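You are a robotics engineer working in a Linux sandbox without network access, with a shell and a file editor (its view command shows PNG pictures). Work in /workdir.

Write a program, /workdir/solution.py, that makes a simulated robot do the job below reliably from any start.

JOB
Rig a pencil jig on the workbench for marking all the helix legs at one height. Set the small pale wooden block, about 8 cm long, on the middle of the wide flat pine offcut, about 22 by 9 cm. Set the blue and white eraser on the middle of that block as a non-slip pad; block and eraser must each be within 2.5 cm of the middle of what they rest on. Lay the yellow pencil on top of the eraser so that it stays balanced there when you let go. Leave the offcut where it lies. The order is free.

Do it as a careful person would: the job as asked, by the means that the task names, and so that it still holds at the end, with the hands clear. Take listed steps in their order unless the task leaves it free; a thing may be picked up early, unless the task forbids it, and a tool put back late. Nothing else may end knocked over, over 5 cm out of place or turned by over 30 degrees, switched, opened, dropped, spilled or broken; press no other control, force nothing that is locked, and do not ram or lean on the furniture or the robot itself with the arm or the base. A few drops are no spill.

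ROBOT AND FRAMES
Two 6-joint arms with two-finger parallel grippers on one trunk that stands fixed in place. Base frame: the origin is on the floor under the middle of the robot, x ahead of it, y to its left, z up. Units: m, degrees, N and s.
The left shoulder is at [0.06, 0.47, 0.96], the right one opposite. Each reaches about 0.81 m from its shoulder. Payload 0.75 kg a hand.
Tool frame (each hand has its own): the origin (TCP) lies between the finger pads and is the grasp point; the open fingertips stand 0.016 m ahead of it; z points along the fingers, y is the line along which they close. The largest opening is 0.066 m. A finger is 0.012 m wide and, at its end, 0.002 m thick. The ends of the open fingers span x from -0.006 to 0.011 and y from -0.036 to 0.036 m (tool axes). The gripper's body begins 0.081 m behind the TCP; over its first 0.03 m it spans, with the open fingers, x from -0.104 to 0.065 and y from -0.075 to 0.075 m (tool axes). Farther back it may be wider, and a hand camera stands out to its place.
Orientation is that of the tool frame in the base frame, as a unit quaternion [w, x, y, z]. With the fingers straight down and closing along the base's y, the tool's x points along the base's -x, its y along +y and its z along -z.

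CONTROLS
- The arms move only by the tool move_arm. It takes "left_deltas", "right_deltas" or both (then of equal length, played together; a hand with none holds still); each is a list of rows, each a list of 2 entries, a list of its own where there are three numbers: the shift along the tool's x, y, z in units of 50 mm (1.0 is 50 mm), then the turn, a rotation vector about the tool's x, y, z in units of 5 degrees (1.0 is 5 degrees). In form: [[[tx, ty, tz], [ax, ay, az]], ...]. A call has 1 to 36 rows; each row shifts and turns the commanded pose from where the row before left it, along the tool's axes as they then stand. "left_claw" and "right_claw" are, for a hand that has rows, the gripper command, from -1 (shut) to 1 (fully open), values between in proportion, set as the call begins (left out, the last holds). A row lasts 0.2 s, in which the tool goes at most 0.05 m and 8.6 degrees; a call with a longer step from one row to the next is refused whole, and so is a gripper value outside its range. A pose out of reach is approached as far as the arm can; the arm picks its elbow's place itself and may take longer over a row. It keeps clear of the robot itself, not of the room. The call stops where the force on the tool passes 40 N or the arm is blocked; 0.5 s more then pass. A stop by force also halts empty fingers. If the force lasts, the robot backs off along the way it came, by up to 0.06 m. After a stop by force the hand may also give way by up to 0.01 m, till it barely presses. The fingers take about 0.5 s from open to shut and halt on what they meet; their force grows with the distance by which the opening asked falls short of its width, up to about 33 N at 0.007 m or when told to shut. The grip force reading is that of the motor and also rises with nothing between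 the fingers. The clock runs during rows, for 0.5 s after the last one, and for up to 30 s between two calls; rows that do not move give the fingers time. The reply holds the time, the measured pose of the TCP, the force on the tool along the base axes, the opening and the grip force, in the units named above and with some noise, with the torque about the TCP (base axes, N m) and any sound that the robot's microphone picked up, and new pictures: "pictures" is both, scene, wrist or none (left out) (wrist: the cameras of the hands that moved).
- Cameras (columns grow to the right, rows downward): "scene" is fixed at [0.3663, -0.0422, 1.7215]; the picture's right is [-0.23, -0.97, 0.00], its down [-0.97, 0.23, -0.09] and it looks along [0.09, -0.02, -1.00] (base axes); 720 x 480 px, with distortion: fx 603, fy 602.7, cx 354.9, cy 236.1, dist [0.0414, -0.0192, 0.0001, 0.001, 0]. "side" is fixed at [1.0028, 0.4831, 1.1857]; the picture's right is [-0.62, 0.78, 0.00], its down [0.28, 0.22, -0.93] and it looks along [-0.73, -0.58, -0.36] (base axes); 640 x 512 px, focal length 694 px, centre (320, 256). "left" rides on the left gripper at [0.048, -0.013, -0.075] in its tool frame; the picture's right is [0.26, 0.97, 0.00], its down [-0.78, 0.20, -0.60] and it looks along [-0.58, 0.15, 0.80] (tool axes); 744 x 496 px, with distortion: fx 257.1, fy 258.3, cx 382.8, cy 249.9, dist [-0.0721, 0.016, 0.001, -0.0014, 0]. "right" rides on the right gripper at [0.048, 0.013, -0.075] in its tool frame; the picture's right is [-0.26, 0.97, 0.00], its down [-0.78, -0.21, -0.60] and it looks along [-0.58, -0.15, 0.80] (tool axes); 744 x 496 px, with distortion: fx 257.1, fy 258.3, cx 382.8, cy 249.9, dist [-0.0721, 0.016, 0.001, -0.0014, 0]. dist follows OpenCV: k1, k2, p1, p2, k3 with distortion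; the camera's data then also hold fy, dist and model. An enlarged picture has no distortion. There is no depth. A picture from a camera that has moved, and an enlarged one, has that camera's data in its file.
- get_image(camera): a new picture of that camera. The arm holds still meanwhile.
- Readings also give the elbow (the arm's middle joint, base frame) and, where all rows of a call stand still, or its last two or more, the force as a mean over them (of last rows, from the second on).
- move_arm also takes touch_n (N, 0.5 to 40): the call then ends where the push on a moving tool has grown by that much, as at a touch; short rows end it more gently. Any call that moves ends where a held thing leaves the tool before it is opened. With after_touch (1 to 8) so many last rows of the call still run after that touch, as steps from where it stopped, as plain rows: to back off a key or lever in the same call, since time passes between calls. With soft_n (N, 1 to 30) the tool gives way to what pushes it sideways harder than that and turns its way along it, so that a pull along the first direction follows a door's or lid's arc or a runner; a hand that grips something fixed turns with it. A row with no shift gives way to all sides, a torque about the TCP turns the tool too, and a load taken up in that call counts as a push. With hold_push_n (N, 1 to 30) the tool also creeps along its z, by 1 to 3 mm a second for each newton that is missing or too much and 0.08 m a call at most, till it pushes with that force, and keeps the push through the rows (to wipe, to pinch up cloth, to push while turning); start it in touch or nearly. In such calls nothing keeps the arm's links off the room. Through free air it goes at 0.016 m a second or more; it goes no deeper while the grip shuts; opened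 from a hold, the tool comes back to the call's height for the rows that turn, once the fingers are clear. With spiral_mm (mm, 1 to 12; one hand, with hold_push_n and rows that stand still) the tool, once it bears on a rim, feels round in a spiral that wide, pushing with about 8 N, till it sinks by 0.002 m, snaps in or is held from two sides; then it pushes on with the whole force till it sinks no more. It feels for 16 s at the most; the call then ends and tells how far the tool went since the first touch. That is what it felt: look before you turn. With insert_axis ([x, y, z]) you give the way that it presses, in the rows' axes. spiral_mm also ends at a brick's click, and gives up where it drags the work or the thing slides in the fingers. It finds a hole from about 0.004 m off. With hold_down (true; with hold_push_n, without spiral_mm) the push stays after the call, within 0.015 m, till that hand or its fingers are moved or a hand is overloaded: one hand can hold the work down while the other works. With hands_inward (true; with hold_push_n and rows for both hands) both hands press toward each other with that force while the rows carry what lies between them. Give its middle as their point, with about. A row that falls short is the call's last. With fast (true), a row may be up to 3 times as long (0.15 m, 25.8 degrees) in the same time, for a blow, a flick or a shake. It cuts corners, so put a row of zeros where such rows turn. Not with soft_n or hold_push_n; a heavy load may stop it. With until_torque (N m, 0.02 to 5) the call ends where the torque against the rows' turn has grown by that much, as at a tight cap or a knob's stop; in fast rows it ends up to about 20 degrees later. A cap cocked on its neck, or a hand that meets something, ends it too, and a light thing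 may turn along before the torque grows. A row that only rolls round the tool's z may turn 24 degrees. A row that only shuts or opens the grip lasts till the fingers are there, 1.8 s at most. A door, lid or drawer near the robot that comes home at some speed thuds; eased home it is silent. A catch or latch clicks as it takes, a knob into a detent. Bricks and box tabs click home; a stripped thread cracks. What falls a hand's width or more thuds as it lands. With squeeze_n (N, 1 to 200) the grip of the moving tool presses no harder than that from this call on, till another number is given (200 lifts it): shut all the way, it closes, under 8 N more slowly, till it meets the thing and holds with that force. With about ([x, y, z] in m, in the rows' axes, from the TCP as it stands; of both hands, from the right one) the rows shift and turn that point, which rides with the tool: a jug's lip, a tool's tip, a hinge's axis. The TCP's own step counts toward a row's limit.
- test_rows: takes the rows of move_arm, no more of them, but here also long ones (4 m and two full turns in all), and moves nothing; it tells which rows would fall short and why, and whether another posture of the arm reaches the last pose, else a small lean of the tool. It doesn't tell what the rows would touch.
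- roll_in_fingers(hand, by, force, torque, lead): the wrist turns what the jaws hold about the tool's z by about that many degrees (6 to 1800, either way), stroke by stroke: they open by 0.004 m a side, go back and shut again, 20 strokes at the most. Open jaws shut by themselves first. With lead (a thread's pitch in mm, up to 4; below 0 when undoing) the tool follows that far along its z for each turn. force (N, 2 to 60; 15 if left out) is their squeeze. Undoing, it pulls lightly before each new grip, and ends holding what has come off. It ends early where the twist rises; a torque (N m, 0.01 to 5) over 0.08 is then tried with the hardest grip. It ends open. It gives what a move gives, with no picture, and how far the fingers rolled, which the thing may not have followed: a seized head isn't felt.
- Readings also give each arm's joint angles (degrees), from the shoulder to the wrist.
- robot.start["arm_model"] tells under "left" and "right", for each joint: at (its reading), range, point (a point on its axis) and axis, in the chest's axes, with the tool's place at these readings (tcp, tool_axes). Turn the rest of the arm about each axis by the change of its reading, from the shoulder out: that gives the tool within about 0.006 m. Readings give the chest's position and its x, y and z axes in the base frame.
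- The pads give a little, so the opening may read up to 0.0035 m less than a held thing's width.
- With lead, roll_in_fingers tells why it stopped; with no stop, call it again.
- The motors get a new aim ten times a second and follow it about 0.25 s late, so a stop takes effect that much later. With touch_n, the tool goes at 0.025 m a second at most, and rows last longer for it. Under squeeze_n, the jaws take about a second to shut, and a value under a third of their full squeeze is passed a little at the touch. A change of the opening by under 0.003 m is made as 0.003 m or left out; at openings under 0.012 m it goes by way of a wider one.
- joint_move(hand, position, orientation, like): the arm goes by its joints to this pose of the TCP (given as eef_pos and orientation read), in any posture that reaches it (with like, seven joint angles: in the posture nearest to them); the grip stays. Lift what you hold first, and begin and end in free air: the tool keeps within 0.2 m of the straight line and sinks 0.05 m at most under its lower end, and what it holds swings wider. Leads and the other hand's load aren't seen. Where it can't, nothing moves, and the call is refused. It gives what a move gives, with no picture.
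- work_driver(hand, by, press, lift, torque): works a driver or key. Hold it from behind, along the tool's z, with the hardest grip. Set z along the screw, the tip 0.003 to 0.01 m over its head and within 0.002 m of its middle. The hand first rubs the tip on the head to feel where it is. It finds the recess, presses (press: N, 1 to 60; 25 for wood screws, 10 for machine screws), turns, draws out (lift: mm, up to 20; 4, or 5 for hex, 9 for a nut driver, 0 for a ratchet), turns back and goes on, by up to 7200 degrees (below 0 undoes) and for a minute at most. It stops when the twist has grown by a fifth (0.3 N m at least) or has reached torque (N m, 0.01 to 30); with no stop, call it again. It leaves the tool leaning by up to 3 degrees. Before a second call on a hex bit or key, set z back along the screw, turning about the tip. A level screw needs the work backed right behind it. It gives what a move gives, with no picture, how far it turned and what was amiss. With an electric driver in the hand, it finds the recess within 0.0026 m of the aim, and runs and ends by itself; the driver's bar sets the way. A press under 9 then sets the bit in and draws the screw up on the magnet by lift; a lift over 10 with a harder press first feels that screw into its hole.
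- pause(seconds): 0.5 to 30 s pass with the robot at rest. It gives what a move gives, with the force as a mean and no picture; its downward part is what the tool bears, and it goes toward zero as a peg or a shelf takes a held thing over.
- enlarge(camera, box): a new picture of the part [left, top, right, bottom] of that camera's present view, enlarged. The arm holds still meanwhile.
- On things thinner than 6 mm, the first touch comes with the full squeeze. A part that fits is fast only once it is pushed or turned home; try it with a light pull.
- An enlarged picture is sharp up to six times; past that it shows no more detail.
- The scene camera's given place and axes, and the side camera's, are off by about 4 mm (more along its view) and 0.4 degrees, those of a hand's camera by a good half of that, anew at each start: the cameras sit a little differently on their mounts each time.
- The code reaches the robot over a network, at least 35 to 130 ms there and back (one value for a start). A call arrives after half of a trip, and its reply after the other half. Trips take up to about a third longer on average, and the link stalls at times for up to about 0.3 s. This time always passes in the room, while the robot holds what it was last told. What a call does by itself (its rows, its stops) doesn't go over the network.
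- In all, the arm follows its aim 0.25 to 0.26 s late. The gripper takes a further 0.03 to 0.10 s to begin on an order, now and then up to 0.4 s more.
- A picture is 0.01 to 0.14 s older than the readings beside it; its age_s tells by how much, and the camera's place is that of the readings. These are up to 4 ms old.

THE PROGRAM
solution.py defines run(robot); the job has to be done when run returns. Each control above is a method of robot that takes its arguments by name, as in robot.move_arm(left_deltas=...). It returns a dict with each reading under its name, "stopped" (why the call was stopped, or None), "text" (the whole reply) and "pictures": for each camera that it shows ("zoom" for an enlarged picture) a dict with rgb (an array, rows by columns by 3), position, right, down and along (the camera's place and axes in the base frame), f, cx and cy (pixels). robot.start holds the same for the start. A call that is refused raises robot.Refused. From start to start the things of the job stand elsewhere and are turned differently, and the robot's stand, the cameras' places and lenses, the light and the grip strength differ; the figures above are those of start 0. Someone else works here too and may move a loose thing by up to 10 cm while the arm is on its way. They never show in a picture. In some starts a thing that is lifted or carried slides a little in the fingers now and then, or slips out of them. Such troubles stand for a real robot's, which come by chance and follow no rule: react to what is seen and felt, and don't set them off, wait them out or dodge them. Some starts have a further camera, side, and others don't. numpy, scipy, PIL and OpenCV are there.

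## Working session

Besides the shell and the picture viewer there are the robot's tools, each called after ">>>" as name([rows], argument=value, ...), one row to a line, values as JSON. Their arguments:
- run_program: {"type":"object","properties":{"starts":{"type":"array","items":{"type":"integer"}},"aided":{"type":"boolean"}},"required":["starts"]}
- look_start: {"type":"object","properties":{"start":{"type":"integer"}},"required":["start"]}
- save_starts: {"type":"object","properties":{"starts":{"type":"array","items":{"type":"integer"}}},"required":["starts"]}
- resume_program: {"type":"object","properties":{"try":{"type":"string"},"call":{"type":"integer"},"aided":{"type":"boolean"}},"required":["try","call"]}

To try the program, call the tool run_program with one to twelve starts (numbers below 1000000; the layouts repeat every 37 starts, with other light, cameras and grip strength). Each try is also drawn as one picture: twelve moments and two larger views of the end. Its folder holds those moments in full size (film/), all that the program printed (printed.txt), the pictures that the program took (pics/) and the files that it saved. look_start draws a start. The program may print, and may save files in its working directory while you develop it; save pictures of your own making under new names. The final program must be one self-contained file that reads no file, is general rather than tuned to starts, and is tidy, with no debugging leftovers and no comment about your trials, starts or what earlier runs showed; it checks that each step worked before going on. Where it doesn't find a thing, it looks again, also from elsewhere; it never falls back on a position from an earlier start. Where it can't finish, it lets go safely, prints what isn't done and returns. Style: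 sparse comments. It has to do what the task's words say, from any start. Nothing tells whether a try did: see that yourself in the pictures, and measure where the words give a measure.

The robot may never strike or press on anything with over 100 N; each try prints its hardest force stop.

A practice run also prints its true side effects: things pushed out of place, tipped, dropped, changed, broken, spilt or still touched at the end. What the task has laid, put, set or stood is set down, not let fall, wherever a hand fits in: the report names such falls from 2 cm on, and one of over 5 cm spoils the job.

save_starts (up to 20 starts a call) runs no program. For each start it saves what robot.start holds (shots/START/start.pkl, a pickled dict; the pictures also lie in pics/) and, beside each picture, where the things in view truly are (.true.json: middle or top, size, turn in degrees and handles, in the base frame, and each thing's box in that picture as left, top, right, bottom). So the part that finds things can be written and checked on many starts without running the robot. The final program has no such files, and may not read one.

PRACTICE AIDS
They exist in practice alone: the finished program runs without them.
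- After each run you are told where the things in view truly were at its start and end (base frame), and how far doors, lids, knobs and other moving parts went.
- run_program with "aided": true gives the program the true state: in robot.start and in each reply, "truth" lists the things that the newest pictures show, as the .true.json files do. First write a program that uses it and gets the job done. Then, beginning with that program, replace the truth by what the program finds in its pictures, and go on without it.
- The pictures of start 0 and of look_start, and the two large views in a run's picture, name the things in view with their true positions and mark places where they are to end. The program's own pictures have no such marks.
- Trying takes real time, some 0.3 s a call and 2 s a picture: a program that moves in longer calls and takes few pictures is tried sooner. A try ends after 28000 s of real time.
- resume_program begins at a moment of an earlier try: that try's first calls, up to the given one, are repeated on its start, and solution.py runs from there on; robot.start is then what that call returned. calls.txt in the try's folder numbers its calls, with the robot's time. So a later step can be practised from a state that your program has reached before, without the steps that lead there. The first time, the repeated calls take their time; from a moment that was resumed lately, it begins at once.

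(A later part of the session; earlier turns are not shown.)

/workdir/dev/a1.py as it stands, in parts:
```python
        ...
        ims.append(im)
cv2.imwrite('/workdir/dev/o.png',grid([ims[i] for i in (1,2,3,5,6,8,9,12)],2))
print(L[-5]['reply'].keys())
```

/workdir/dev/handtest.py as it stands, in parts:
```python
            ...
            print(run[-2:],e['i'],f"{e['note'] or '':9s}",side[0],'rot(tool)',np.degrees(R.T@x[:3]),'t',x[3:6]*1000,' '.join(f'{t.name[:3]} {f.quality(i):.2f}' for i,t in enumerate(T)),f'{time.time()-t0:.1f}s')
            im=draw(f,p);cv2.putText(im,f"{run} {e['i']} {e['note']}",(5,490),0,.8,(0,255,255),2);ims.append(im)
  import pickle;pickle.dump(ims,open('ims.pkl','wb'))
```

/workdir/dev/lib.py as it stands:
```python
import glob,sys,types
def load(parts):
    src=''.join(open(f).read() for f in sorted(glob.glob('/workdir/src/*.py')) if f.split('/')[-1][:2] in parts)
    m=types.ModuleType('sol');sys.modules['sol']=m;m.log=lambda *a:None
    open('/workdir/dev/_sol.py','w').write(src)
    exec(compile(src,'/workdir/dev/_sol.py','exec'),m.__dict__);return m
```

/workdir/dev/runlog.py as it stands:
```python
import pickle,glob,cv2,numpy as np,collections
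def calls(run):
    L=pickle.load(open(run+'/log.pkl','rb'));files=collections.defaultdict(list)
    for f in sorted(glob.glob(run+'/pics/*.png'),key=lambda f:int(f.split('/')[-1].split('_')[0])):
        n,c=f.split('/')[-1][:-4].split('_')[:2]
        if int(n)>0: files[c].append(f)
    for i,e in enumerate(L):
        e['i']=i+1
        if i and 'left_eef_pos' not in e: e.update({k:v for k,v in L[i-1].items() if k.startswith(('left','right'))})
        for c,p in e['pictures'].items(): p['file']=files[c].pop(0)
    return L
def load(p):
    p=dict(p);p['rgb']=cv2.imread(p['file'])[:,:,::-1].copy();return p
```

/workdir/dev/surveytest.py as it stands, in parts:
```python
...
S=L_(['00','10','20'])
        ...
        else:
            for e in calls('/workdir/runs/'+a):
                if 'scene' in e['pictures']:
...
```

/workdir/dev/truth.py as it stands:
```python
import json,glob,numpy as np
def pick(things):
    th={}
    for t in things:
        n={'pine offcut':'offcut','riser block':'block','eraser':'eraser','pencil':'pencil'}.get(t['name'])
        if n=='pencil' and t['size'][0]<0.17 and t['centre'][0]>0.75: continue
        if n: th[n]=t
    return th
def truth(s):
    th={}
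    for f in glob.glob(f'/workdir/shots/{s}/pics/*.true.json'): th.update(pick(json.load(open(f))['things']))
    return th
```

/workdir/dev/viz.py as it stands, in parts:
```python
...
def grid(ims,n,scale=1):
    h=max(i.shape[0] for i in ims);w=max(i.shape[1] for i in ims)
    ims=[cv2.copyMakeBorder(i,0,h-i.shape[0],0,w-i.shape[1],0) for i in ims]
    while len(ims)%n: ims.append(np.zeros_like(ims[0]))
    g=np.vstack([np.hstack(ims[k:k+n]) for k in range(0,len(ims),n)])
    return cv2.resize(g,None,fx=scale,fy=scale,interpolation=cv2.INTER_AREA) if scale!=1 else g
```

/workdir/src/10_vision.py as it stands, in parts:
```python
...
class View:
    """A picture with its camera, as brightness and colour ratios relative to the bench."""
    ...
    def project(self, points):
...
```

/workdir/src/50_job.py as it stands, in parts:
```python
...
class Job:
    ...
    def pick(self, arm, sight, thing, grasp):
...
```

>>> run_program(starts=[0,1], aided=true)

```text
start 0: the program ran to its end; ended at 211 s after 131 calls; force stops 0; side effects: none; picture: runs/006_start0/film.png
truly, at the start (base frame, m): riser block middle [0.606, -0.089, 0.819], turned 0.0 degrees; pine offcut middle [0.52, 0.04, 0.809], turned 0.0 degrees; eraser middle [0.558, -0.21, 0.806], turned 0.0 degrees; pencil middle [0.48, 0.195, 0.803], turned -130.0 degrees; first batten screw middle [0.73, -0.3, 0.817], turned to -0.0 degrees (shut 0.0, open 1800.0)
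truly, at the end (base frame, m): riser block middle [0.52, 0.036, 0.838], turned 26.0 degrees; pine offcut middle [0.52, 0.04, 0.809], turned 0.0 degrees; eraser middle [0.524, 0.034, 0.863], turned 28.0 degrees; pencil middle [0.513, 0.032, 0.872], turned 179.0 degrees; tape measure middle [0.74, 0.57, 0.833], turned 70.0 degrees
truly, parts that move: first batten screw turns from 0 (shut) to 1800 (open) degrees: -0 at the start, -0 to -0 on the way, -0 at the end; second batten screw turns from 0 (shut) to 1800 (open) degrees: 1440 at the start, 1440 to 1440 on the way, 1440 at the end; second screw shank slides from 0 (shut) to 14 (open) mm: 11.2 at the start, 11.2 to 11.2 on the way, 11.2 at the end
Trying again: the eraser isn't where it was.
Trying again: the eraser isn't where it was.
Trying again: the eraser isn't where it was.
Trying again: the eraser isn't where it was.
The jig is rigged.

start 1: the program ran to its end; ended at 328 s after 191 calls; force stops 0; side effects: none; picture: runs/006_start1/film.png
truly, at the start (base frame, m): riser block middle [0.637, -0.212, 0.819], turned 0.0 degrees; pine offcut middle [0.586, -0.05, 0.809], turned -2.0 degrees; eraser middle [0.468, -0.215, 0.806], turned 0.0 degrees; pencil middle [0.542, 0.143, 0.803], turned 146.0 degrees; square-tip screwdriver middle [0.79, -0.479, 0.814], turned 2.0 degrees
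truly, at the end (base frame, m): riser block middle [0.591, -0.05, 0.838], turned 35.0 degrees; pine offcut middle [0.586, -0.05, 0.809], turned -2.0 degrees; eraser middle [0.594, -0.053, 0.863], turned 38.0 degrees; pencil middle [0.597, -0.052, 0.872], turned 36.0 degrees
truly, parts that move: first batten screw turns from 0 (shut) to 1800 (open) degrees: -0 at the start, -0 to -0 on the way, -0 at the end
Trying again: the eraser isn't where it was.
Trying again: the eraser isn't where it was.
Trying again: the eraser isn't where it was.
Trying again: the eraser isn't where it was.
Trying again: the eraser isn't where it was.
Trying again: the eraser isn't where it was.
Trying again: the eraser isn't where it was.
Trying again: the eraser isn't where it was.
Trying again: the eraser isn't where it was.
Trying again: the eraser isn't where it was.
The jig is rigged.
```

```bash
cd /workdir/runs; grep -v "  go\|  find\|  guess" 006_start0/log.txt | cut -c1-230
```

```text
[3 7] SURVEY offcut [0.518 0.044 0.81 ] 0 on bench [-2, 4, 1] | block [ 0.605 -0.084  0.819] 0 on bench [-1, 5, 0] | eraser [ 0.557 -0.206  0.806] 1 on bench [-1, 4, 0] | pencil [0.478 0.201 0.804] 51 on bench [-2, 6, 1]
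[3 7] PLAN block right heading 5 skew 5 tilt 43 0.066 -> [0.5178 0.0444 0.819 ] 30.0 True cost 5.8
[6 15] LOOK block rot [-2.3  0.2  1.4] t [ 4.3 -6.4 -0.8] off 0.67 era 0.64 pen nan blo 0.67 
[8 17] LOOK block rot [-2.4 -0.1  1.5] t [ 4.1 -6.3 -1.2] off 0.64 era 0.70 pen nan blo 0.65 
[10 20] LOOK block rot [-2.5 -0.3  1.2] t [ 4.3 -5.8 -1.3] off 0.67 era 0.72 pen nan blo 0.67 
[12 22] LOOK block rot [-1.5 -0.6  0.9] t [ 5.9 -7.3 -0.4] off 0.80 era 0.68 pen nan blo 0.70 
[13 24]   lower [-0.7  1.8  5.9] [-0.01  0.29 -0.08 -0.51 -0.39  0.4 ] [-15.2, -14.8, 3.3]
[14 24]   lower [-0.5  1.8  4.7] [-0.05  0.35 -0.17 -0.62 -0.39  0.55] [-15.6, -14.7, 3.9]
[15 25]   lower [-0.   1.4  2.5] [-0.03  0.33 -0.25 -0.65 -0.24  0.63] [-14.0, -12.5, 6.0]
[16 26]   lower [0.3 1.1 1.9] [-0.03  0.48 -0.34 -0.81 -0.22  0.86] [-13.3, -11.1, 4.3]
[17 27]   lower [ 1.6  1.2 -0.4] [-0.05  0.21 -0.03 -0.6  -0.24  0.46] [-16.4, -15.7, 4.3]
[17 27]   contact None
[18 29]   grip 0.0378 [2.9 1.2 0.3]
[21 34] LOOK offcut rot [-1.6 -0.7  1.4] t [ 6.7 -4.1 -1.5] off 0.70 era nan pen 0.64 held [-0.3  2.3 -8.7] [0.076 0.038 0.038]
[23 36] LOOK offcut rot [-1.7 -0.6  1.4] t [ 6.6 -4.2 -1.5] off nan era nan pen 0.66 held [ 0.2  1.8 -9.5] [0.076 0.038 0.038]
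[25 39]   lower [-1.   0.3 25.1] [ 0.02  0.62  0.49  0.19 -0.21  0.07] [0.9, 2.0, 7.6]
[26 39]   lower [-0.9  0.4 25.1] [-0.01  0.75  0.65 -0.06 -0.56  0.37] [-2.4, -3.5, 8.4]
[27 40]   lower [-0.7  0.7 25.1] [-0.04  0.91  0.66 -0.05 -0.63  0.33] [-4.0, -3.9, 9.2]
[27 40]   contact 0.1
[28 41]   ease -0.0 [-0.02 -0.41  0.2  -0.05 -0.6   0.18] [-1.8, -3.5, 1.3]
[28 41]   release [-0.5  0.1  0.7]
[33 51] SURVEY offcut [0.518 0.044 0.81 ] 0 on bench [-2, 4, 1] | block [0.517 0.04  0.838] 26 on offcut [-2, 5, 0] | eraser [ 0.557 -0.206  0.806] 1 on bench [-1, 4, 0] | pencil [0.478 0.201 0.804] 51 on bench [-2, 6, 1]
[33 51] PLAN eraser right heading 1 skew 0 tilt 40 0.056 -> [0.5167 0.0397 0.857 ] 30.0 True cost 7.2
[36 60] LOOK eraser rot [-2.6  0.1  1.1] t [ 2.7 -5.4 -1.4] off 0.68 blo nan pen nan era 0.59 
[38 62] LOOK eraser rot [-2.4 -0.1  1.2] t [ 2.7 -5.4 -1.9] off 0.66 blo nan pen nan era 0.01 
Trying again: the eraser isn't where it was.
[41 68] SURVEY offcut [0.518 0.044 0.81 ] 0 on bench [-2, 4, 1] | block [0.517 0.04  0.838] 26 on offcut [-2, 5, 0] | eraser [ 0.535 -0.29   0.806] -3 on bench [0, 4, 0] | pencil [0.478 0.201 0.804] 51 on bench [-2, 6, 1]
[41 68] PLAN eraser right heading -9 skew -6 tilt 40 0.056 -> [0.5167 0.0397 0.857 ] 30.0 True cost 7.8
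[44 76] LOOK eraser rot [-2.6  0.1  0.6] t [ 2.3 -5.1 -2.5] off nan blo nan pen nan era 0.59 
[46 78] LOOK eraser rot [-2.1  0.4  0.6] t [ 1.8 -6.  -1. ] off nan blo nan pen nan era 0.58 
[48 80] LOOK eraser rot [-2.3  0.3  0.6] t [ 2.  -5.9 -1.2] off nan blo nan pen nan era 0.54 
[50 82] LOOK eraser rot [-2.5  0.1  0.7] t [ 1.8 -5.4 -1.1] off nan blo nan pen nan era 0.60 
[51 84]   lower [-0.8  0.2 21.4] [-0.04  0.4   0.39  0.51 -0.31 -0.69] [2.3, 1.6, 4.8]
[52 84]   lower [-1.   2.  19.5] [-0.03  0.45  0.4   0.2   0.16 -0.32] [1.4, 2.3, 5.0]
[53 85]   lower [-1.2  2.  18.7] [ 0.01  0.66  0.3   0.    0.26 -0.09] [2.0, 2.1, 4.9]
[54 86]   lower [-1.   2.2 18.2] [-0.01  0.84  0.32 -0.15  0.18  0.1 ] [-1.5, 0.7, 6.9]
[55 87]   lower [-0.9  2.1 17.9] [ 0.01  1.06  0.31 -0.52  0.13  0.53] [-3.9, -0.2, 9.4]
[56 88]   lower [-0.6  2.3 17.9] [-0.03  1.29  0.28 -0.41  0.03  0.48] [-6.7, -1.2, 13.0]
[56 88]   contact 2.2
[57 88]   ease -2.4 [-0.   -0.38  0.04 -0.92 -0.1   1.3 ] [-3.8, -3.8, -0.5]
[58 89]   ease -1.6 [ 0.   -0.63  0.11 -0.38  0.22  0.21] [1.3, 2.5, -1.8]
[59 90]   ease -1.9 [-0.01 -0.86  0.06 -0.54  0.28  0.44] [3.5, 3.5, -3.5]
[60 91]   ease -1.8 [-0.01 -0.96  0.06 -0.58  0.27  0.48] [3.8, 3.0, -5.3]
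[61 92]   ease -1.5 [ 0.01 -1.06  0.05 -0.3   0.34  0.09] [7.4, 4.2, -5.0]
[62 93]   ease -0.5 [ 0.01 -1.14  0.08  0.16  0.27 -0.31] [5.8, 3.5, -5.4]
[63 94]   ease -0.6 [ 0.04 -1.22  0.04 -0.08  0.35  0.04] [3.8, 1.6, -6.8]
[64 94]   ease -0.8 [ 0.01 -1.3   0.07 -0.88  0.28  0.94] [1.8, 0.5, -8.0]
[65 95]   ease -0.2 [ 0.12 -1.37  0.08 -0.67  0.49  0.66] [10.2, 7.1, -8.6]
[66 98]   grip 0.0211 [1.9 3.8 3.6]
[69 104] LOOK block rot [-1.7 -0.6  1.1] t [ 5.1 -5.6 -1.5] off 0.72 blo 0.49 pen 0.64 held [  7.2   1.7 -18.8] [0.062 0.022 0.012]
[71 106] LOOK block rot [-1.6 -0.6  1.1] t [ 5.  -5.6 -1.4] off 0.67 blo 0.45 pen 0.65 held [  7.1   2.4 -18.1] [0.062 0.022 0.012]
[73 109]   lower [ 0.4  0.5 30.4] [ 0.1   0.68  0.59  0.24 -0.21 -0.1 ] [3.1, 4.5, 7.4]
[74 110]   lower [ 0.5  0.5 29.3] [ 0.1   0.79  0.47  0.27 -0.07 -0.12] [-2.9, -3.6, 8.3]
[75 111]   lower [ 0.9  1.  29.2] [ 0.1   0.84  0.73  0.17 -0.23  0.3 ] [-3.0, -4.6, 9.1]
[76 112]   lower [ 1.4  1.6 29.3] [ 0.06  0.89  0.92  0.3  -0.28  0.14] [4.0, 4.6, 10.9]
[76 112]   contact 4.3
[77 112]   ease -0.2 [-0.01 -0.44  0.06  0.17 -0.05  0.06] [-0.5, -0.3, 1.7]
[77 112]   release [1.9 1.8 4.7]
[82 122] SURVEY offcut [0.518 0.045 0.81 ] 0 on bench [-2, 5, 1] | block [0.517 0.04  0.838] 26 on offcut [-2, 4, 0] | eraser [0.52  0.04  0.863] 29 on block [-3, 4, 0] | pencil [0.478 0.201 0.804] 51 on bench [-2, 6, 1]
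[82 122] PLAN pencil left heading 51 skew 0 tilt 37 0.036 -> [0.5204 0.0398 0.869 ] 0.0 True cost 4.4
[85 132] LOOK pencil rot [-1.8 -2.9  0.2] t [ 7.6 -6.   3.1] off nan blo nan era nan pen 0.43 
[87 134] LOOK pencil rot [-2.  -3.5  0.3] t [ 6.7 -5.2  0.2] off nan blo nan era nan pen 0.48 
[89 136] LOOK pencil rot [-5.7 -2.   0.7] t [ 0.4 -9.2 -5. ] off nan blo nan era nan pen 0.60 
[91 139] LOOK pencil rot [-4.7 -3.   0.7] t [-0.  -8.7 -6.3] off nan blo nan era nan pen 0.58 
[92 140]   lower [ 0.4 -3.9 25.9] [-0.1   0.94  0.45  0.62 -0.25 -0.54] [1.8, -4.0, 5.8]
[93 141]   lower [ 0.2 -3.7 23.1] [-0.03  0.79  0.5   0.6  -0.27 -0.57] [0.5, -0.6, 5.2]
[94 142]   lower [ 0.6 -4.  21.5] [-0.    0.77  0.62  0.63 -0.22 -0.6 ] [2.1, -4.2, 5.9]
[95 142]   lower [ 0.7 -4.1 21.3] [ 0.1   0.97  0.55  0.46 -0.25 -0.5 ] [3.3, -7.1, 7.9]
[96 143]   lower [ 0.8 -4.1 21.1] [ 0.13  1.1   0.66  0.52 -0.42 -0.65] [-1.1, -2.6, 10.0]
[97 144]   lower [ 0.9 -4.1 21.1] [ 0.19  1.25  0.73  0.48 -0.6  -0.7 ] [-3.3, -0.9, 11.0]
[97 144]   contact 3.8
[98 145]   ease 1.2 [ 0.02 -0.31 -0.14  0.01 -0.03 -0.  ] [-1.1, -0.3, -0.4]
[99 148]   grip 0.0064 [ 0.1 -4.8  3.4]
[102 153] LOOK eraser rot [-5.4 -1.7  1.4] t [ -9.5 -14.2   0.2] off 0.72 blo nan era 0.53 held [  9.3  13.8 -17.9] [0.18  0.008 0.007]
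[104 156] LOOK eraser rot [-5.3 -1.4  1.4] t [-10.2 -15.1   0.7] off 0.70 blo 0.49 era 0.57 held [  9.5  14.  -17.1] [0.18  0.008 0.007]
[106 159]   lower [ 0.  -0.2 27.8] [-0.18  0.56  0.58  0.47 -0.31 -0.62] [4.8, -7.0, 5.7]
[107 160]   lower [ 0.  -0.3 26. ] [-0.08  0.75  0.49  0.11 -0.23 -0.56] [6.9, -12.8, 6.7]
[108 161]   lower [ 0.6 -0.6 25.5] [-0.05  0.83  0.6  -0.04 -0.2  -0.51] [-6.6, 9.2, 4.5]
[109 162]   lower [ 0.6 -0.5 25.5] [-0.02  0.92  0.8   0.04 -0.48 -0.57] [-3.9, 4.7, 6.1]
[110 163]   lower [ 0.8 -0.6 25.5] [-0.01  1.    1.06  0.17 -0.73 -0.54] [0.4, -1.1, 10.4]
[110 163]   contact 0.5
[111 164]   ease 2.1 [ 0.06 -0.25  0.24  0.27 -0.45 -0.33] [-12.8, 20.2, -2.4]
[111 164]   release [ 0.2 -1.1  3.2]
[116 174] SURVEY offcut [0.518 0.044 0.81 ] 0 on bench [-2, 4, 1] | block [0.517 0.04  0.838] 26 on offcut [-3, 4, 0] | eraser [0.505 0.024 0.868] 232 on block [-19, -10, 5] | pencil [0.512 0.035 0.883] -1 on eraser [-1, 3, 11]
[116 174] PLAN eraser right heading 52 skew 0 tilt 40 0.056 -> [0.5167 0.0397 0.857 ] 30.0 True cost 11.2
[119 181] LOOK eraser rot [-1.1 -3.6 -0.5] t [  2.2  -0.5 -14.3] off 0.66 blo 0.60 pen 0.57 era 0.23 
Trying again: the eraser isn't where it was.
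[121 186] SURVEY offcut [0.518 0.044 0.81 ] 0 on bench [-2, 4, 1] | block [0.517 0.04  0.838] 26 on offcut [-3, 4, 0] | eraser [0.505 0.024 0.868] 232 on block [-19, -10, 5] | pencil [0.512 0.035 0.883] -1 on eraser [-1, 3, 11]
[121 186] PLAN eraser right heading 52 skew 0 tilt 40 0.056 -> [0.5167 0.0397 0.857 ] 30.0 True cost 11.2
[124 194] LOOK eraser rot [-0.9 -3.5 -0.5] t [  2.7  -1.  -14.5] off 0.65 blo 0.59 pen 0.57 era 0.24 
Trying again: the eraser isn't where it was.
[126 199] SURVEY offcut [0.518 0.044 0.81 ] 0 on bench [-2, 4, 1] | block [0.517 0.04  0.838] 26 on offcut [-3, 4, 0] | eraser [0.505 0.024 0.868] 232 on block [-19, -10, 5] | pencil [0.512 0.035 0.883] -1 on eraser [-1, 3, 11]
[126 199] PLAN eraser right heading 52 skew 0 tilt 40 0.056 -> [0.5167 0.0397 0.857 ] 30.0 True cost 11.2
[129 206] LOOK eraser rot [-1.  -3.5 -0.5] t [  2.6  -0.3 -14.6] off 0.64 blo 0.55 pen 0.57 era 0.23 
Trying again: the eraser isn't where it was.
[131 211] SURVEY offcut [0.518 0.045 0.81 ] 0 on bench [-2, 5, 1] | block [0.517 0.04  0.838] 26 on offcut [-3, 4, 0] | eraser [0.519 0.041 0.863] 51 on block [-5, 7, 0] | pencil [0.513 0.036 0.873] -1 on eraser [0, 4, 1]
The jig is rigged.
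```

```bash
cd /workdir/dev; cat > looks.py <<'E'
from runlog import *
from viz import grid
import sys
ims=[]
for a in sys.argv[1:]:
    run,idx=a.split(':');idx=[int(i) for i in idx.split(',')]
    for e in calls('/workdir/runs/'+run):
        if e['i'] in idx:
            c,p=list(e['pictures'].items())[0];im=cv2.imread(p['file'])
            if 'fit' in e:
                f=e['fit'];h=np.unpackbits(f['hidden'])[:im.shape[0]*im.shape[1]].reshape(im.shape[:2])
                cv2.drawContours(im,cv2.findContours(h,cv2.RETR_LIST,cv2.CHAIN_APPROX_NONE)[0],-1,(255,80,0),1)
                for uv in f['prior']: cv2.circle(im,(int(uv[0]),int(uv[1])),1,(0,0,255),-1)
                for uv in f['pixels']: cv2.circle(im,(int(uv[0]*16),int(uv[1]*16)),20,(0,170,0),-1,cv2.LINE_AA,4)
                im=im[:330,100:660]
            cv2.putText(im,f"{run} {e['i']}",(5,im.shape[0]-8),0,.7,(0,255,255),2);ims.append(im)
cv2.imwrite('/workdir/dev/o.png',grid(ims,min(3,len(ims)),1 if ims[0].shape[1]<600 else .8))
E
grep "LOOK" ../runs/006_start1/log.txt | cut -c1-160
```

```text
[6 13] LOOK block rot [-0.6 -2.2  2.9] t [-5.9  9.4  7.2] off 0.76 era nan pen nan blo 0.77 
[8 16] LOOK block rot [-0.7 -2.5  2.8] t [-6.4  9.8  6.3] off 0.79 era nan pen nan blo 0.72 
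[10 18] LOOK block rot [-0.6 -2.6  3. ] t [-6.6 11.   5.3] off 0.77 era nan pen nan blo 0.64 
[12 20] LOOK block rot [-0.6 -2.7  2.8] t [-6.8 11.7  5.2] off 0.76 era nan pen nan blo 0.64 
[20 31] LOOK offcut rot [ 0.1 -2.9  2.2] t [-3.8  8.7  4.4] off 0.61 era nan pen 0.64 held [  6.   -9.1 -12.1] [0.076 0.038 0.038]
[22 33] LOOK offcut rot [ 0.1 -3.   2.2] t [-4.4  9.1  4.6] off nan era nan pen 0.64 held [  5.9  -9.7 -12.4] [0.076 0.038 0.038]
[38 58] LOOK eraser rot [ 0.4 -2.   4. ] t [-10.1  13.7   3.8] off 0.74 blo 0.74 pen nan era 0.64 
[40 61] LOOK eraser rot [ 0.4 -1.9  3.9] t [-12.5  15.    3.1] off 0.72 blo nan pen nan era 0.59 
[42 63] LOOK eraser rot [ 0.4 -1.6  3.9] t [-13.4  15.9   2. ] off 0.75 blo nan pen nan era 0.59 
[44 66] LOOK eraser rot [ 0.6 -1.4  4. ] t [-13.5  16.1   1. ] off 0.76 blo nan pen nan era 0.59 
[63 87] LOOK block rot [ 0.  -3.7  2.2] t [-3.3  8.3  4.5] off 0.68 blo 0.49 pen 0.65 held [  3.7  -8.7 -19.8] [0.062 0.022 0.012]
[65 89] LOOK block rot [-0.1 -3.7  2.2] t [-3.6  9.   4.9] off 0.71 blo 0.40 pen 0.64 held [  3.6  -8.2 -20.2] [0.062 0.022 0.012]
[80 112] LOOK pencil rot [-3.2  2.   2.7] t [ 5.3  5.4 -0.1] off 0.75 blo nan era nan pen 0.62 
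[82 115] LOOK pencil rot [-3.7  1.8  2.7] t [ 6.6  6.7 -2. ] off 0.73 blo nan era nan pen 0.62 
[84 118] LOOK pencil rot [-3.6  1.8  2.8] t [ 7.3  6.9 -1.9] off 0.74 blo nan era nan pen 0.61 
[86 120] LOOK pencil rot [-3.6  1.7  2.9] t [ 7.3  7.  -2.3] off 0.75 blo nan era nan pen 0.58 
[96 135] LOOK None rot [-3.3  2.5  3.3] t [4.2 1.9 1.7] off 0.72 blo 0.28 era 0.58 held [ -3.2  -0.3 -21.1] [0.18  0.008 0.007]
[98 138] LOOK None rot [-3.8  2.1  3.4] t [ 5.5  2.2 -0.6] off 0.76 blo 0.68 era 0.55 held [ -2.1  -1.  -21.4] [0.18  0.008 0.007]
[113 166] LOOK pencil rot [ 0.5 -3.4  1. ] t [-2.9  7.9  5.1] off 0.73 blo 0.68 era 0.65 pen 0.62 
[115 168] LOOK pencil rot [ 0.4 -3.4  0.9] t [-3.1  9.1  4.6] off 0.72 blo 0.77 era nan pen 0.62 
[117 171] LOOK pencil rot [ 0.5 -3.2  0.9] t [-3.6  9.   4.5] off 0.65 blo nan era nan pen 0.60 
[119 173] LOOK pencil rot [ 0.3 -3.5  0.8] t [-4.2  8.8  4.5] off 0.57 blo nan era nan pen 0.57 
[128 185] LOOK eraser rot [-0.  -3.6  1.3] t [-3.6  8.1  4.9] off 0.73 blo 0.49 era 0.53 held [  8.7  -8.8 -24. ] [0.18  0.008 0.007]
[130 187] LOOK eraser rot [-0.1 -3.5  1.4] t [-3.6  8.7  5.2] off 0.74 blo 0.45 era 0.49 held [  8.8  -8.6 -24.1] [0.18  0.008 0.007]
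[144 210] LOOK eraser rot [ 1.7 -3.1  1.7] t [4.6 0.2 0.1] off 0.74 blo 0.36 pen 0.56 era 0.12 
[149 222] LOOK eraser rot [ 0.7 -3.6  2.9] t [-0.5  4.1  2.7] off 0.75 blo 0.43 pen 0.57 era 0.08 
[154 234] LOOK eraser rot [ 0.6 -3.7  3. ] t [-0.7  4.3  2.5] off 0.75 blo 0.41 pen 0.55 era 0.10 
[159 247] LOOK eraser rot [ 0.9 -3.8  0.9] t [-1.   2.6  0.8] off 0.75 blo 0.38 pen 0.54 era 0.18 
[164 259] LOOK eraser rot [ 1.6 -4.2  2.3] t [-2.3  1.9  0.6] off 0.74 blo 0.41 pen 0.55 era 0.23 
[169 272] LOOK eraser rot [-0.2 -4.2 -0.1] t [-2.7  2.4 -2.3] off 0.75 blo 0.36 pen 0.51 era 0.12 
[174 285] LOOK eraser rot [-0.2 -3.7 -0.1] t [-0.1  2.7 -2. ] off 0.75 blo 0.37 pen 0.37 era 0.12 
[179 298] LOOK eraser rot [ 0.8 -3.6  3. ] t [-0.4  4.1  2.5] off 0.75 blo 0.45 pen 0.56 era 0.11 
[184 310] LOOK eraser rot [ 0.7 -3.7  2.8] t [-0.8  4.6  2.1] off 0.75 blo 0.41 pen 0.56 era 0.12 
[189 322] LOOK eraser rot [ 1.1 -4.1  2.9] t [-2.1  2.3  1.4] off 0.75 blo 0.43 pen 0.56 era 0.15 
```

```bash
cd /workdir/runs; grep "  go\|PLAN\|contact\|  grip\|release" 006_start0/log.txt | head -48 | cut -c1-150;  grep "PLAN\|contact\|  grip\|release" 006_start1/log.txt | head -21| cut -c1-150; cd ../dev; python - <<'E'
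from surveytest import *
ims=[]
for run,idx in (('006_start0',(116,131)),('006_start1',(141,191))):
    for e in calls('/workdir/runs/'+run):
        if e['i'] in idx or e['i']-1 in idx and 'scene' in e['pictures']:
            if 'scene' not in e['pictures']: continue
            p=load(e['pictures']['scene']);v=S.View(p);u,w=v.project(np.array(pick(e['truth'])['eraser']['centre'])).astype(int)
            f=lambda a:cv2.resize(a[max(0,w-50):w+50,u-50:u+50],None,fx=4,fy=4,interpolation=cv2.INTER_NEAREST)
            ims.append(np.vstack([f(p['rgb'][...,::-1]),f(np.dstack([v.sleeve,v.yellow,v.yellow]).astype(np.uint8)*255)]))
cv2.imwrite('o2.png',grid(ims,len(ims)))
E
```

```text
[1 4]   go left err [ 0.1  0.  -1.2] reach 0.337 lag [-0.76  0.56 -0.5   1.27  0.04 -1.28] [-7.2, -2.3, -3.7] 0.0659
[2 7]   go right err [-1.4  0.7  0.3] reach 0.337 lag [ 0.3  -0.93  0.12 -0.7  -0.2   0.64] [10.7, -1.3, 2.9] 0.0659
[3 7] PLAN block right heading 5 skew 5 tilt 43 0.066 -> [0.5178 0.0444 0.819 ] 30.0 True cost 5.8
[5 15]   go right err [-0.9  1.8  0.4] reach 0.545 lag [ 0.19  0.46 -0.37 -0.56 -0.06  0.25] [-15.1, -16.5, -1.1] 0.0659
[7 17]   go right err [ 0.7  0.3 -0.5] reach 0.546 lag [-0.31  0.22 -0.01 -0.4  -0.84  0.05] [-17.2, -14.4, 2.9] 0.0659
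[9 20]   go right err [ 1.3 -0.3 -2.6] reach 0.544 lag [-0.14  0.38  0.21  0.05 -0.   -0.11] [3.8, 3.3, 4.9] 0.0659
[11 22]   go right err [-0.4  1.6  0.2] reach 0.545 lag [ 0.1   0.47 -0.3  -0.54 -0.1   0.4 ] [-15.6, -13.7, 4.6] 0.0659
[17 27]   contact None
[18 29]   grip 0.0378 [2.9 1.2 0.3]
[19 31]   go right err [  0.1  -0.3 -10.8] reach 0.554 lag [ 0.05 -2.69  0.24 -0.39 -0.33  0.68] [-0.3, -1.7, -9.2] 0.0378
[20 34]   go right err [-1.6  0.2 -4.5] reach 0.560 lag [ 0.13  0.26 -0.64 -0.08 -0.5   0.14] [-14.2, -18.7, 1.6] 0.0378
[22 36]   go right err [-0.5 -1.7 -6.5] reach 0.556 lag [-0.16  0.26  0.03 -0.08 -0.24  0.18] [2.9, 6.2, 4.4] 0.0378
[24 37]   go right err [-2.1 -1.8 -7. ] reach 0.555 lag [ 0.06  0.02  0.73 -0.56 -1.3   0.68] [-9.5, -12.7, 4.1] 0.0378
[27 40]   contact 0.1
[28 41]   release [-0.5  0.1  0.7]
[30 45]   go right err [ -0.4  -0.7 -10.2] reach 0.558 lag [-0.2  -2.58  0.26 -0.16 -0.74  0.49] [-0.6, 0.0, -7.9] 0.0659
[31 47]   go right err [1.1 0.1 9. ] reach 0.574 lag [-0.12 -2.47  0.78 -0.27 -0.99  0.52] [-1.6, -2.1, -7.5] 0.0659
[32 51]   go right err [-1.8  0.5  7.1] reach 0.337 lag [ 0.45 -0.64 -0.99 -0.84  0.52  0.57] [2.3, 1.8, -8.2] 0.0659
[33 51] PLAN eraser right heading 1 skew 0 tilt 40 0.056 -> [0.5167 0.0397 0.857 ] 30.0 True cost 7.2
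[35 60]   go right err [-0.9  4.1  0.6] reach 0.448 lag [-0.04  0.41 -0.27 -0.63 -0.04  0.57] [-11.3, -10.2, 0.0] 0.0557
[37 62]   go right err [ 0.4 -0.5 -1.4] reach 0.444 lag [-0.18  0.46  0.23  0.36  0.11 -0.71] [1.6, 2.4, 5.4] 0.0557
[39 65]   go right err [ 0.1 -0.3 -3. ] reach 0.462 lag [-0.1  -1.74 -0.37 -0.23 -0.09 -0.04] [2.2, 3.0, -7.3] 0.0557
[40 68]   go right err [-2.  -0.2  2.1] reach 0.337 lag [ 0.75 -1.05  0.23 -1.03  0.08  0.82] [11.2, -1.2, -0.1] 0.0557
[41 68] PLAN eraser right heading -9 skew -6 tilt 40 0.056 -> [0.5167 0.0397 0.857 ] 30.0 True cost 7.8
[43 76]   go right err [0.  5.3 0.5] reach 0.399 lag [ 0.24  0.38 -0.38 -0.56  0.37  0.22] [-11.1, -8.8, 0.2] 0.0557
[45 78]   go right err [ 0.7 -0.9  0.4] reach 0.394 lag [-0.01  0.64  0.5  -0.87 -0.09  0.7 ] [2.1, 1.2, 6.9] 0.0557
[47 80]   go right err [ 0.1  1.9 -1. ] reach 0.392 lag [ 0.11  0.45  0.62 -0.83 -0.02  0.66] [3.0, 2.1, 4.9] 0.0557
[49 82]   go right err [-0.3  1.2 -0.9] reach 0.392 lag [ 0.1   0.52  0.54 -0.51  0.14  0.55] [1.7, 1.8, 4.7] 0.0557
[56 88]   contact 2.2
[66 98]   grip 0.0211 [1.9 3.8 3.6]
[67 100]   go right err [-0.9  0.8 -1.7] reach 0.405 lag [ 0.09 -1.51 -0.53  0.01  0.36 -0.36] [0.3, -0.8, -10.2] 0.0211
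[68 104]   go right err [-0.9  0.4 -2.5] reach 0.568 lag [ 0.16  0.36 -0.54  0.03  0.19  0.  ] [-16.9, -22.8, -1.6] 0.0211
[70 106]   go right err [ 1.4 -2.6 -3.6] reach 0.561 lag [-0.05  0.41  0.21  0.1  -0.24 -0.08] [2.8, 3.9, 4.5] 0.0211
[72 108]   go right err [ 0.2 -0.2 -1.2] reach 0.559 lag [ 0.17  0.34  0.78  0.04 -0.63  0.25] [-3.7, -5.7, 5.2] 0.0211
[76 112]   contact 4.3
[77 112]   release [1.9 1.8 4.7]
[79 116]   go right err [ 0.5  0.2 -7.2] reach 0.567 lag [-0.12 -2.42  0.3   0.04 -0.47  0.07] [-2.4, -1.8, -8.1] 0.056
[80 118]   go right err [1.7 0.2 3.8] reach 0.578 lag [-0.04 -2.58  0.28  0.15 -0.26  0.17] [-0.8, -0.8, -7.6] 0.056
[81 122]   go right err [-1.2  1.1  7.1] reach 0.337 lag [ 0.55 -0.89 -0.88 -1.21  0.47  0.66] [2.7, -0.2, -7.4] 0.056
[82 122] PLAN pencil left heading 51 skew 0 tilt 37 0.036 -> [0.5204 0.0398 0.869 ] 0.0 True cost 4.4
[84 132]   go left err [-1.9 -6.1  5.7] reach 0.518 lag [-0.05  0.77 -0.3   0.34 -0.06 -0.41] [-14.7, 18.3, -1.7] 0.0358
[86 134]   go left err [ 0.7 -0.5 -0.9] reach 0.523 lag [ 0.07  0.75 -0.59  0.2   0.11 -0.02] [-14.3, 16.9, 0.0] 0.0358
[88 136]   go left err [-0.4 -1.5  0. ] reach 0.516 lag [-0.14  0.81  0.46  0.43 -0.04 -0.48] [4.2, -4.0, 5.2] 0.0358
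[90 139]   go left err [-0.3 -1.1  0.6] reach 0.513 lag [-0.17  0.94  0.44  0.6  -0.08 -0.56] [3.3, -5.0, 5.9] 0.0358
[97 144]   contact 3.8
[99 148]   grip 0.0064 [ 0.1 -4.8  3.4]
[100 150]   go left err [-0.8 -1.6 -3.5] reach 0.529 lag [ 0.08 -1.69 -0.6   0.12  0.45  0.16] [-1.3, 2.0, -9.8] 0.0064
[101 153]   go left err [-0.1 -1.6  1. ] reach 0.560 lag [-0.2   0.42 -0.06  0.2  -0.49 -0.14] [-17.1, 21.6, -2.0] 0.0064
[3 6] PLAN block right heading 0 skew 0 tilt 37 0.066 -> [ 0.5846 -0.0529  0.819 ] 37.5 True cost 5.9
[16 24]   contact None
[17 27]   grip 0.0372 [-1.2  0.6 -4.5]
[28 38]   contact -2.6
[30 40]   release [ 0.4  0.1 -2.3]
[35 50] PLAN eraser right heading 0 skew 0 tilt 37 0.056 -> [ 0.5888 -0.0538  0.857 ] 37.5 True cost 9.7
[53 74]   contact -1.4
[60 81]   grip 0.0211 [ 2.9  0.6 -1.4]
[70 95]   contact 1.7
[72 96]   release [1.  1.7 3.3]
[77 106] PLAN pencil left heading -34 skew 0 tilt 22 0.036 -> [0.455 0.05  0.8  ] -105.0 False cost 8.6
[91 125]   contact 3.3
[93 128]   grip 0.0066 [-1.3 -1.1  3. ]
[103 144]   contact 6.3
[105 146]   release [ 0.7 -1.1  6.7]
[110 157] PLAN pencil right heading 71 skew 0 tilt 37 0.036 -> [ 0.5906 -0.0559  0.869 ] 37.5 True cost 1.7
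[123 176]   contact -3.1
[125 180]   grip 0.0062 [ 1.3  0.  -1.6]
[135 192]   contact 0.8
[136 193]   release [1.  1.6 1.3]
[141 202] PLAN eraser right heading 49 skew -18 tilt 40 0.056 -> [ 0.5888 -0.0538  0.857 ] 37.5 True cost 8.6
```

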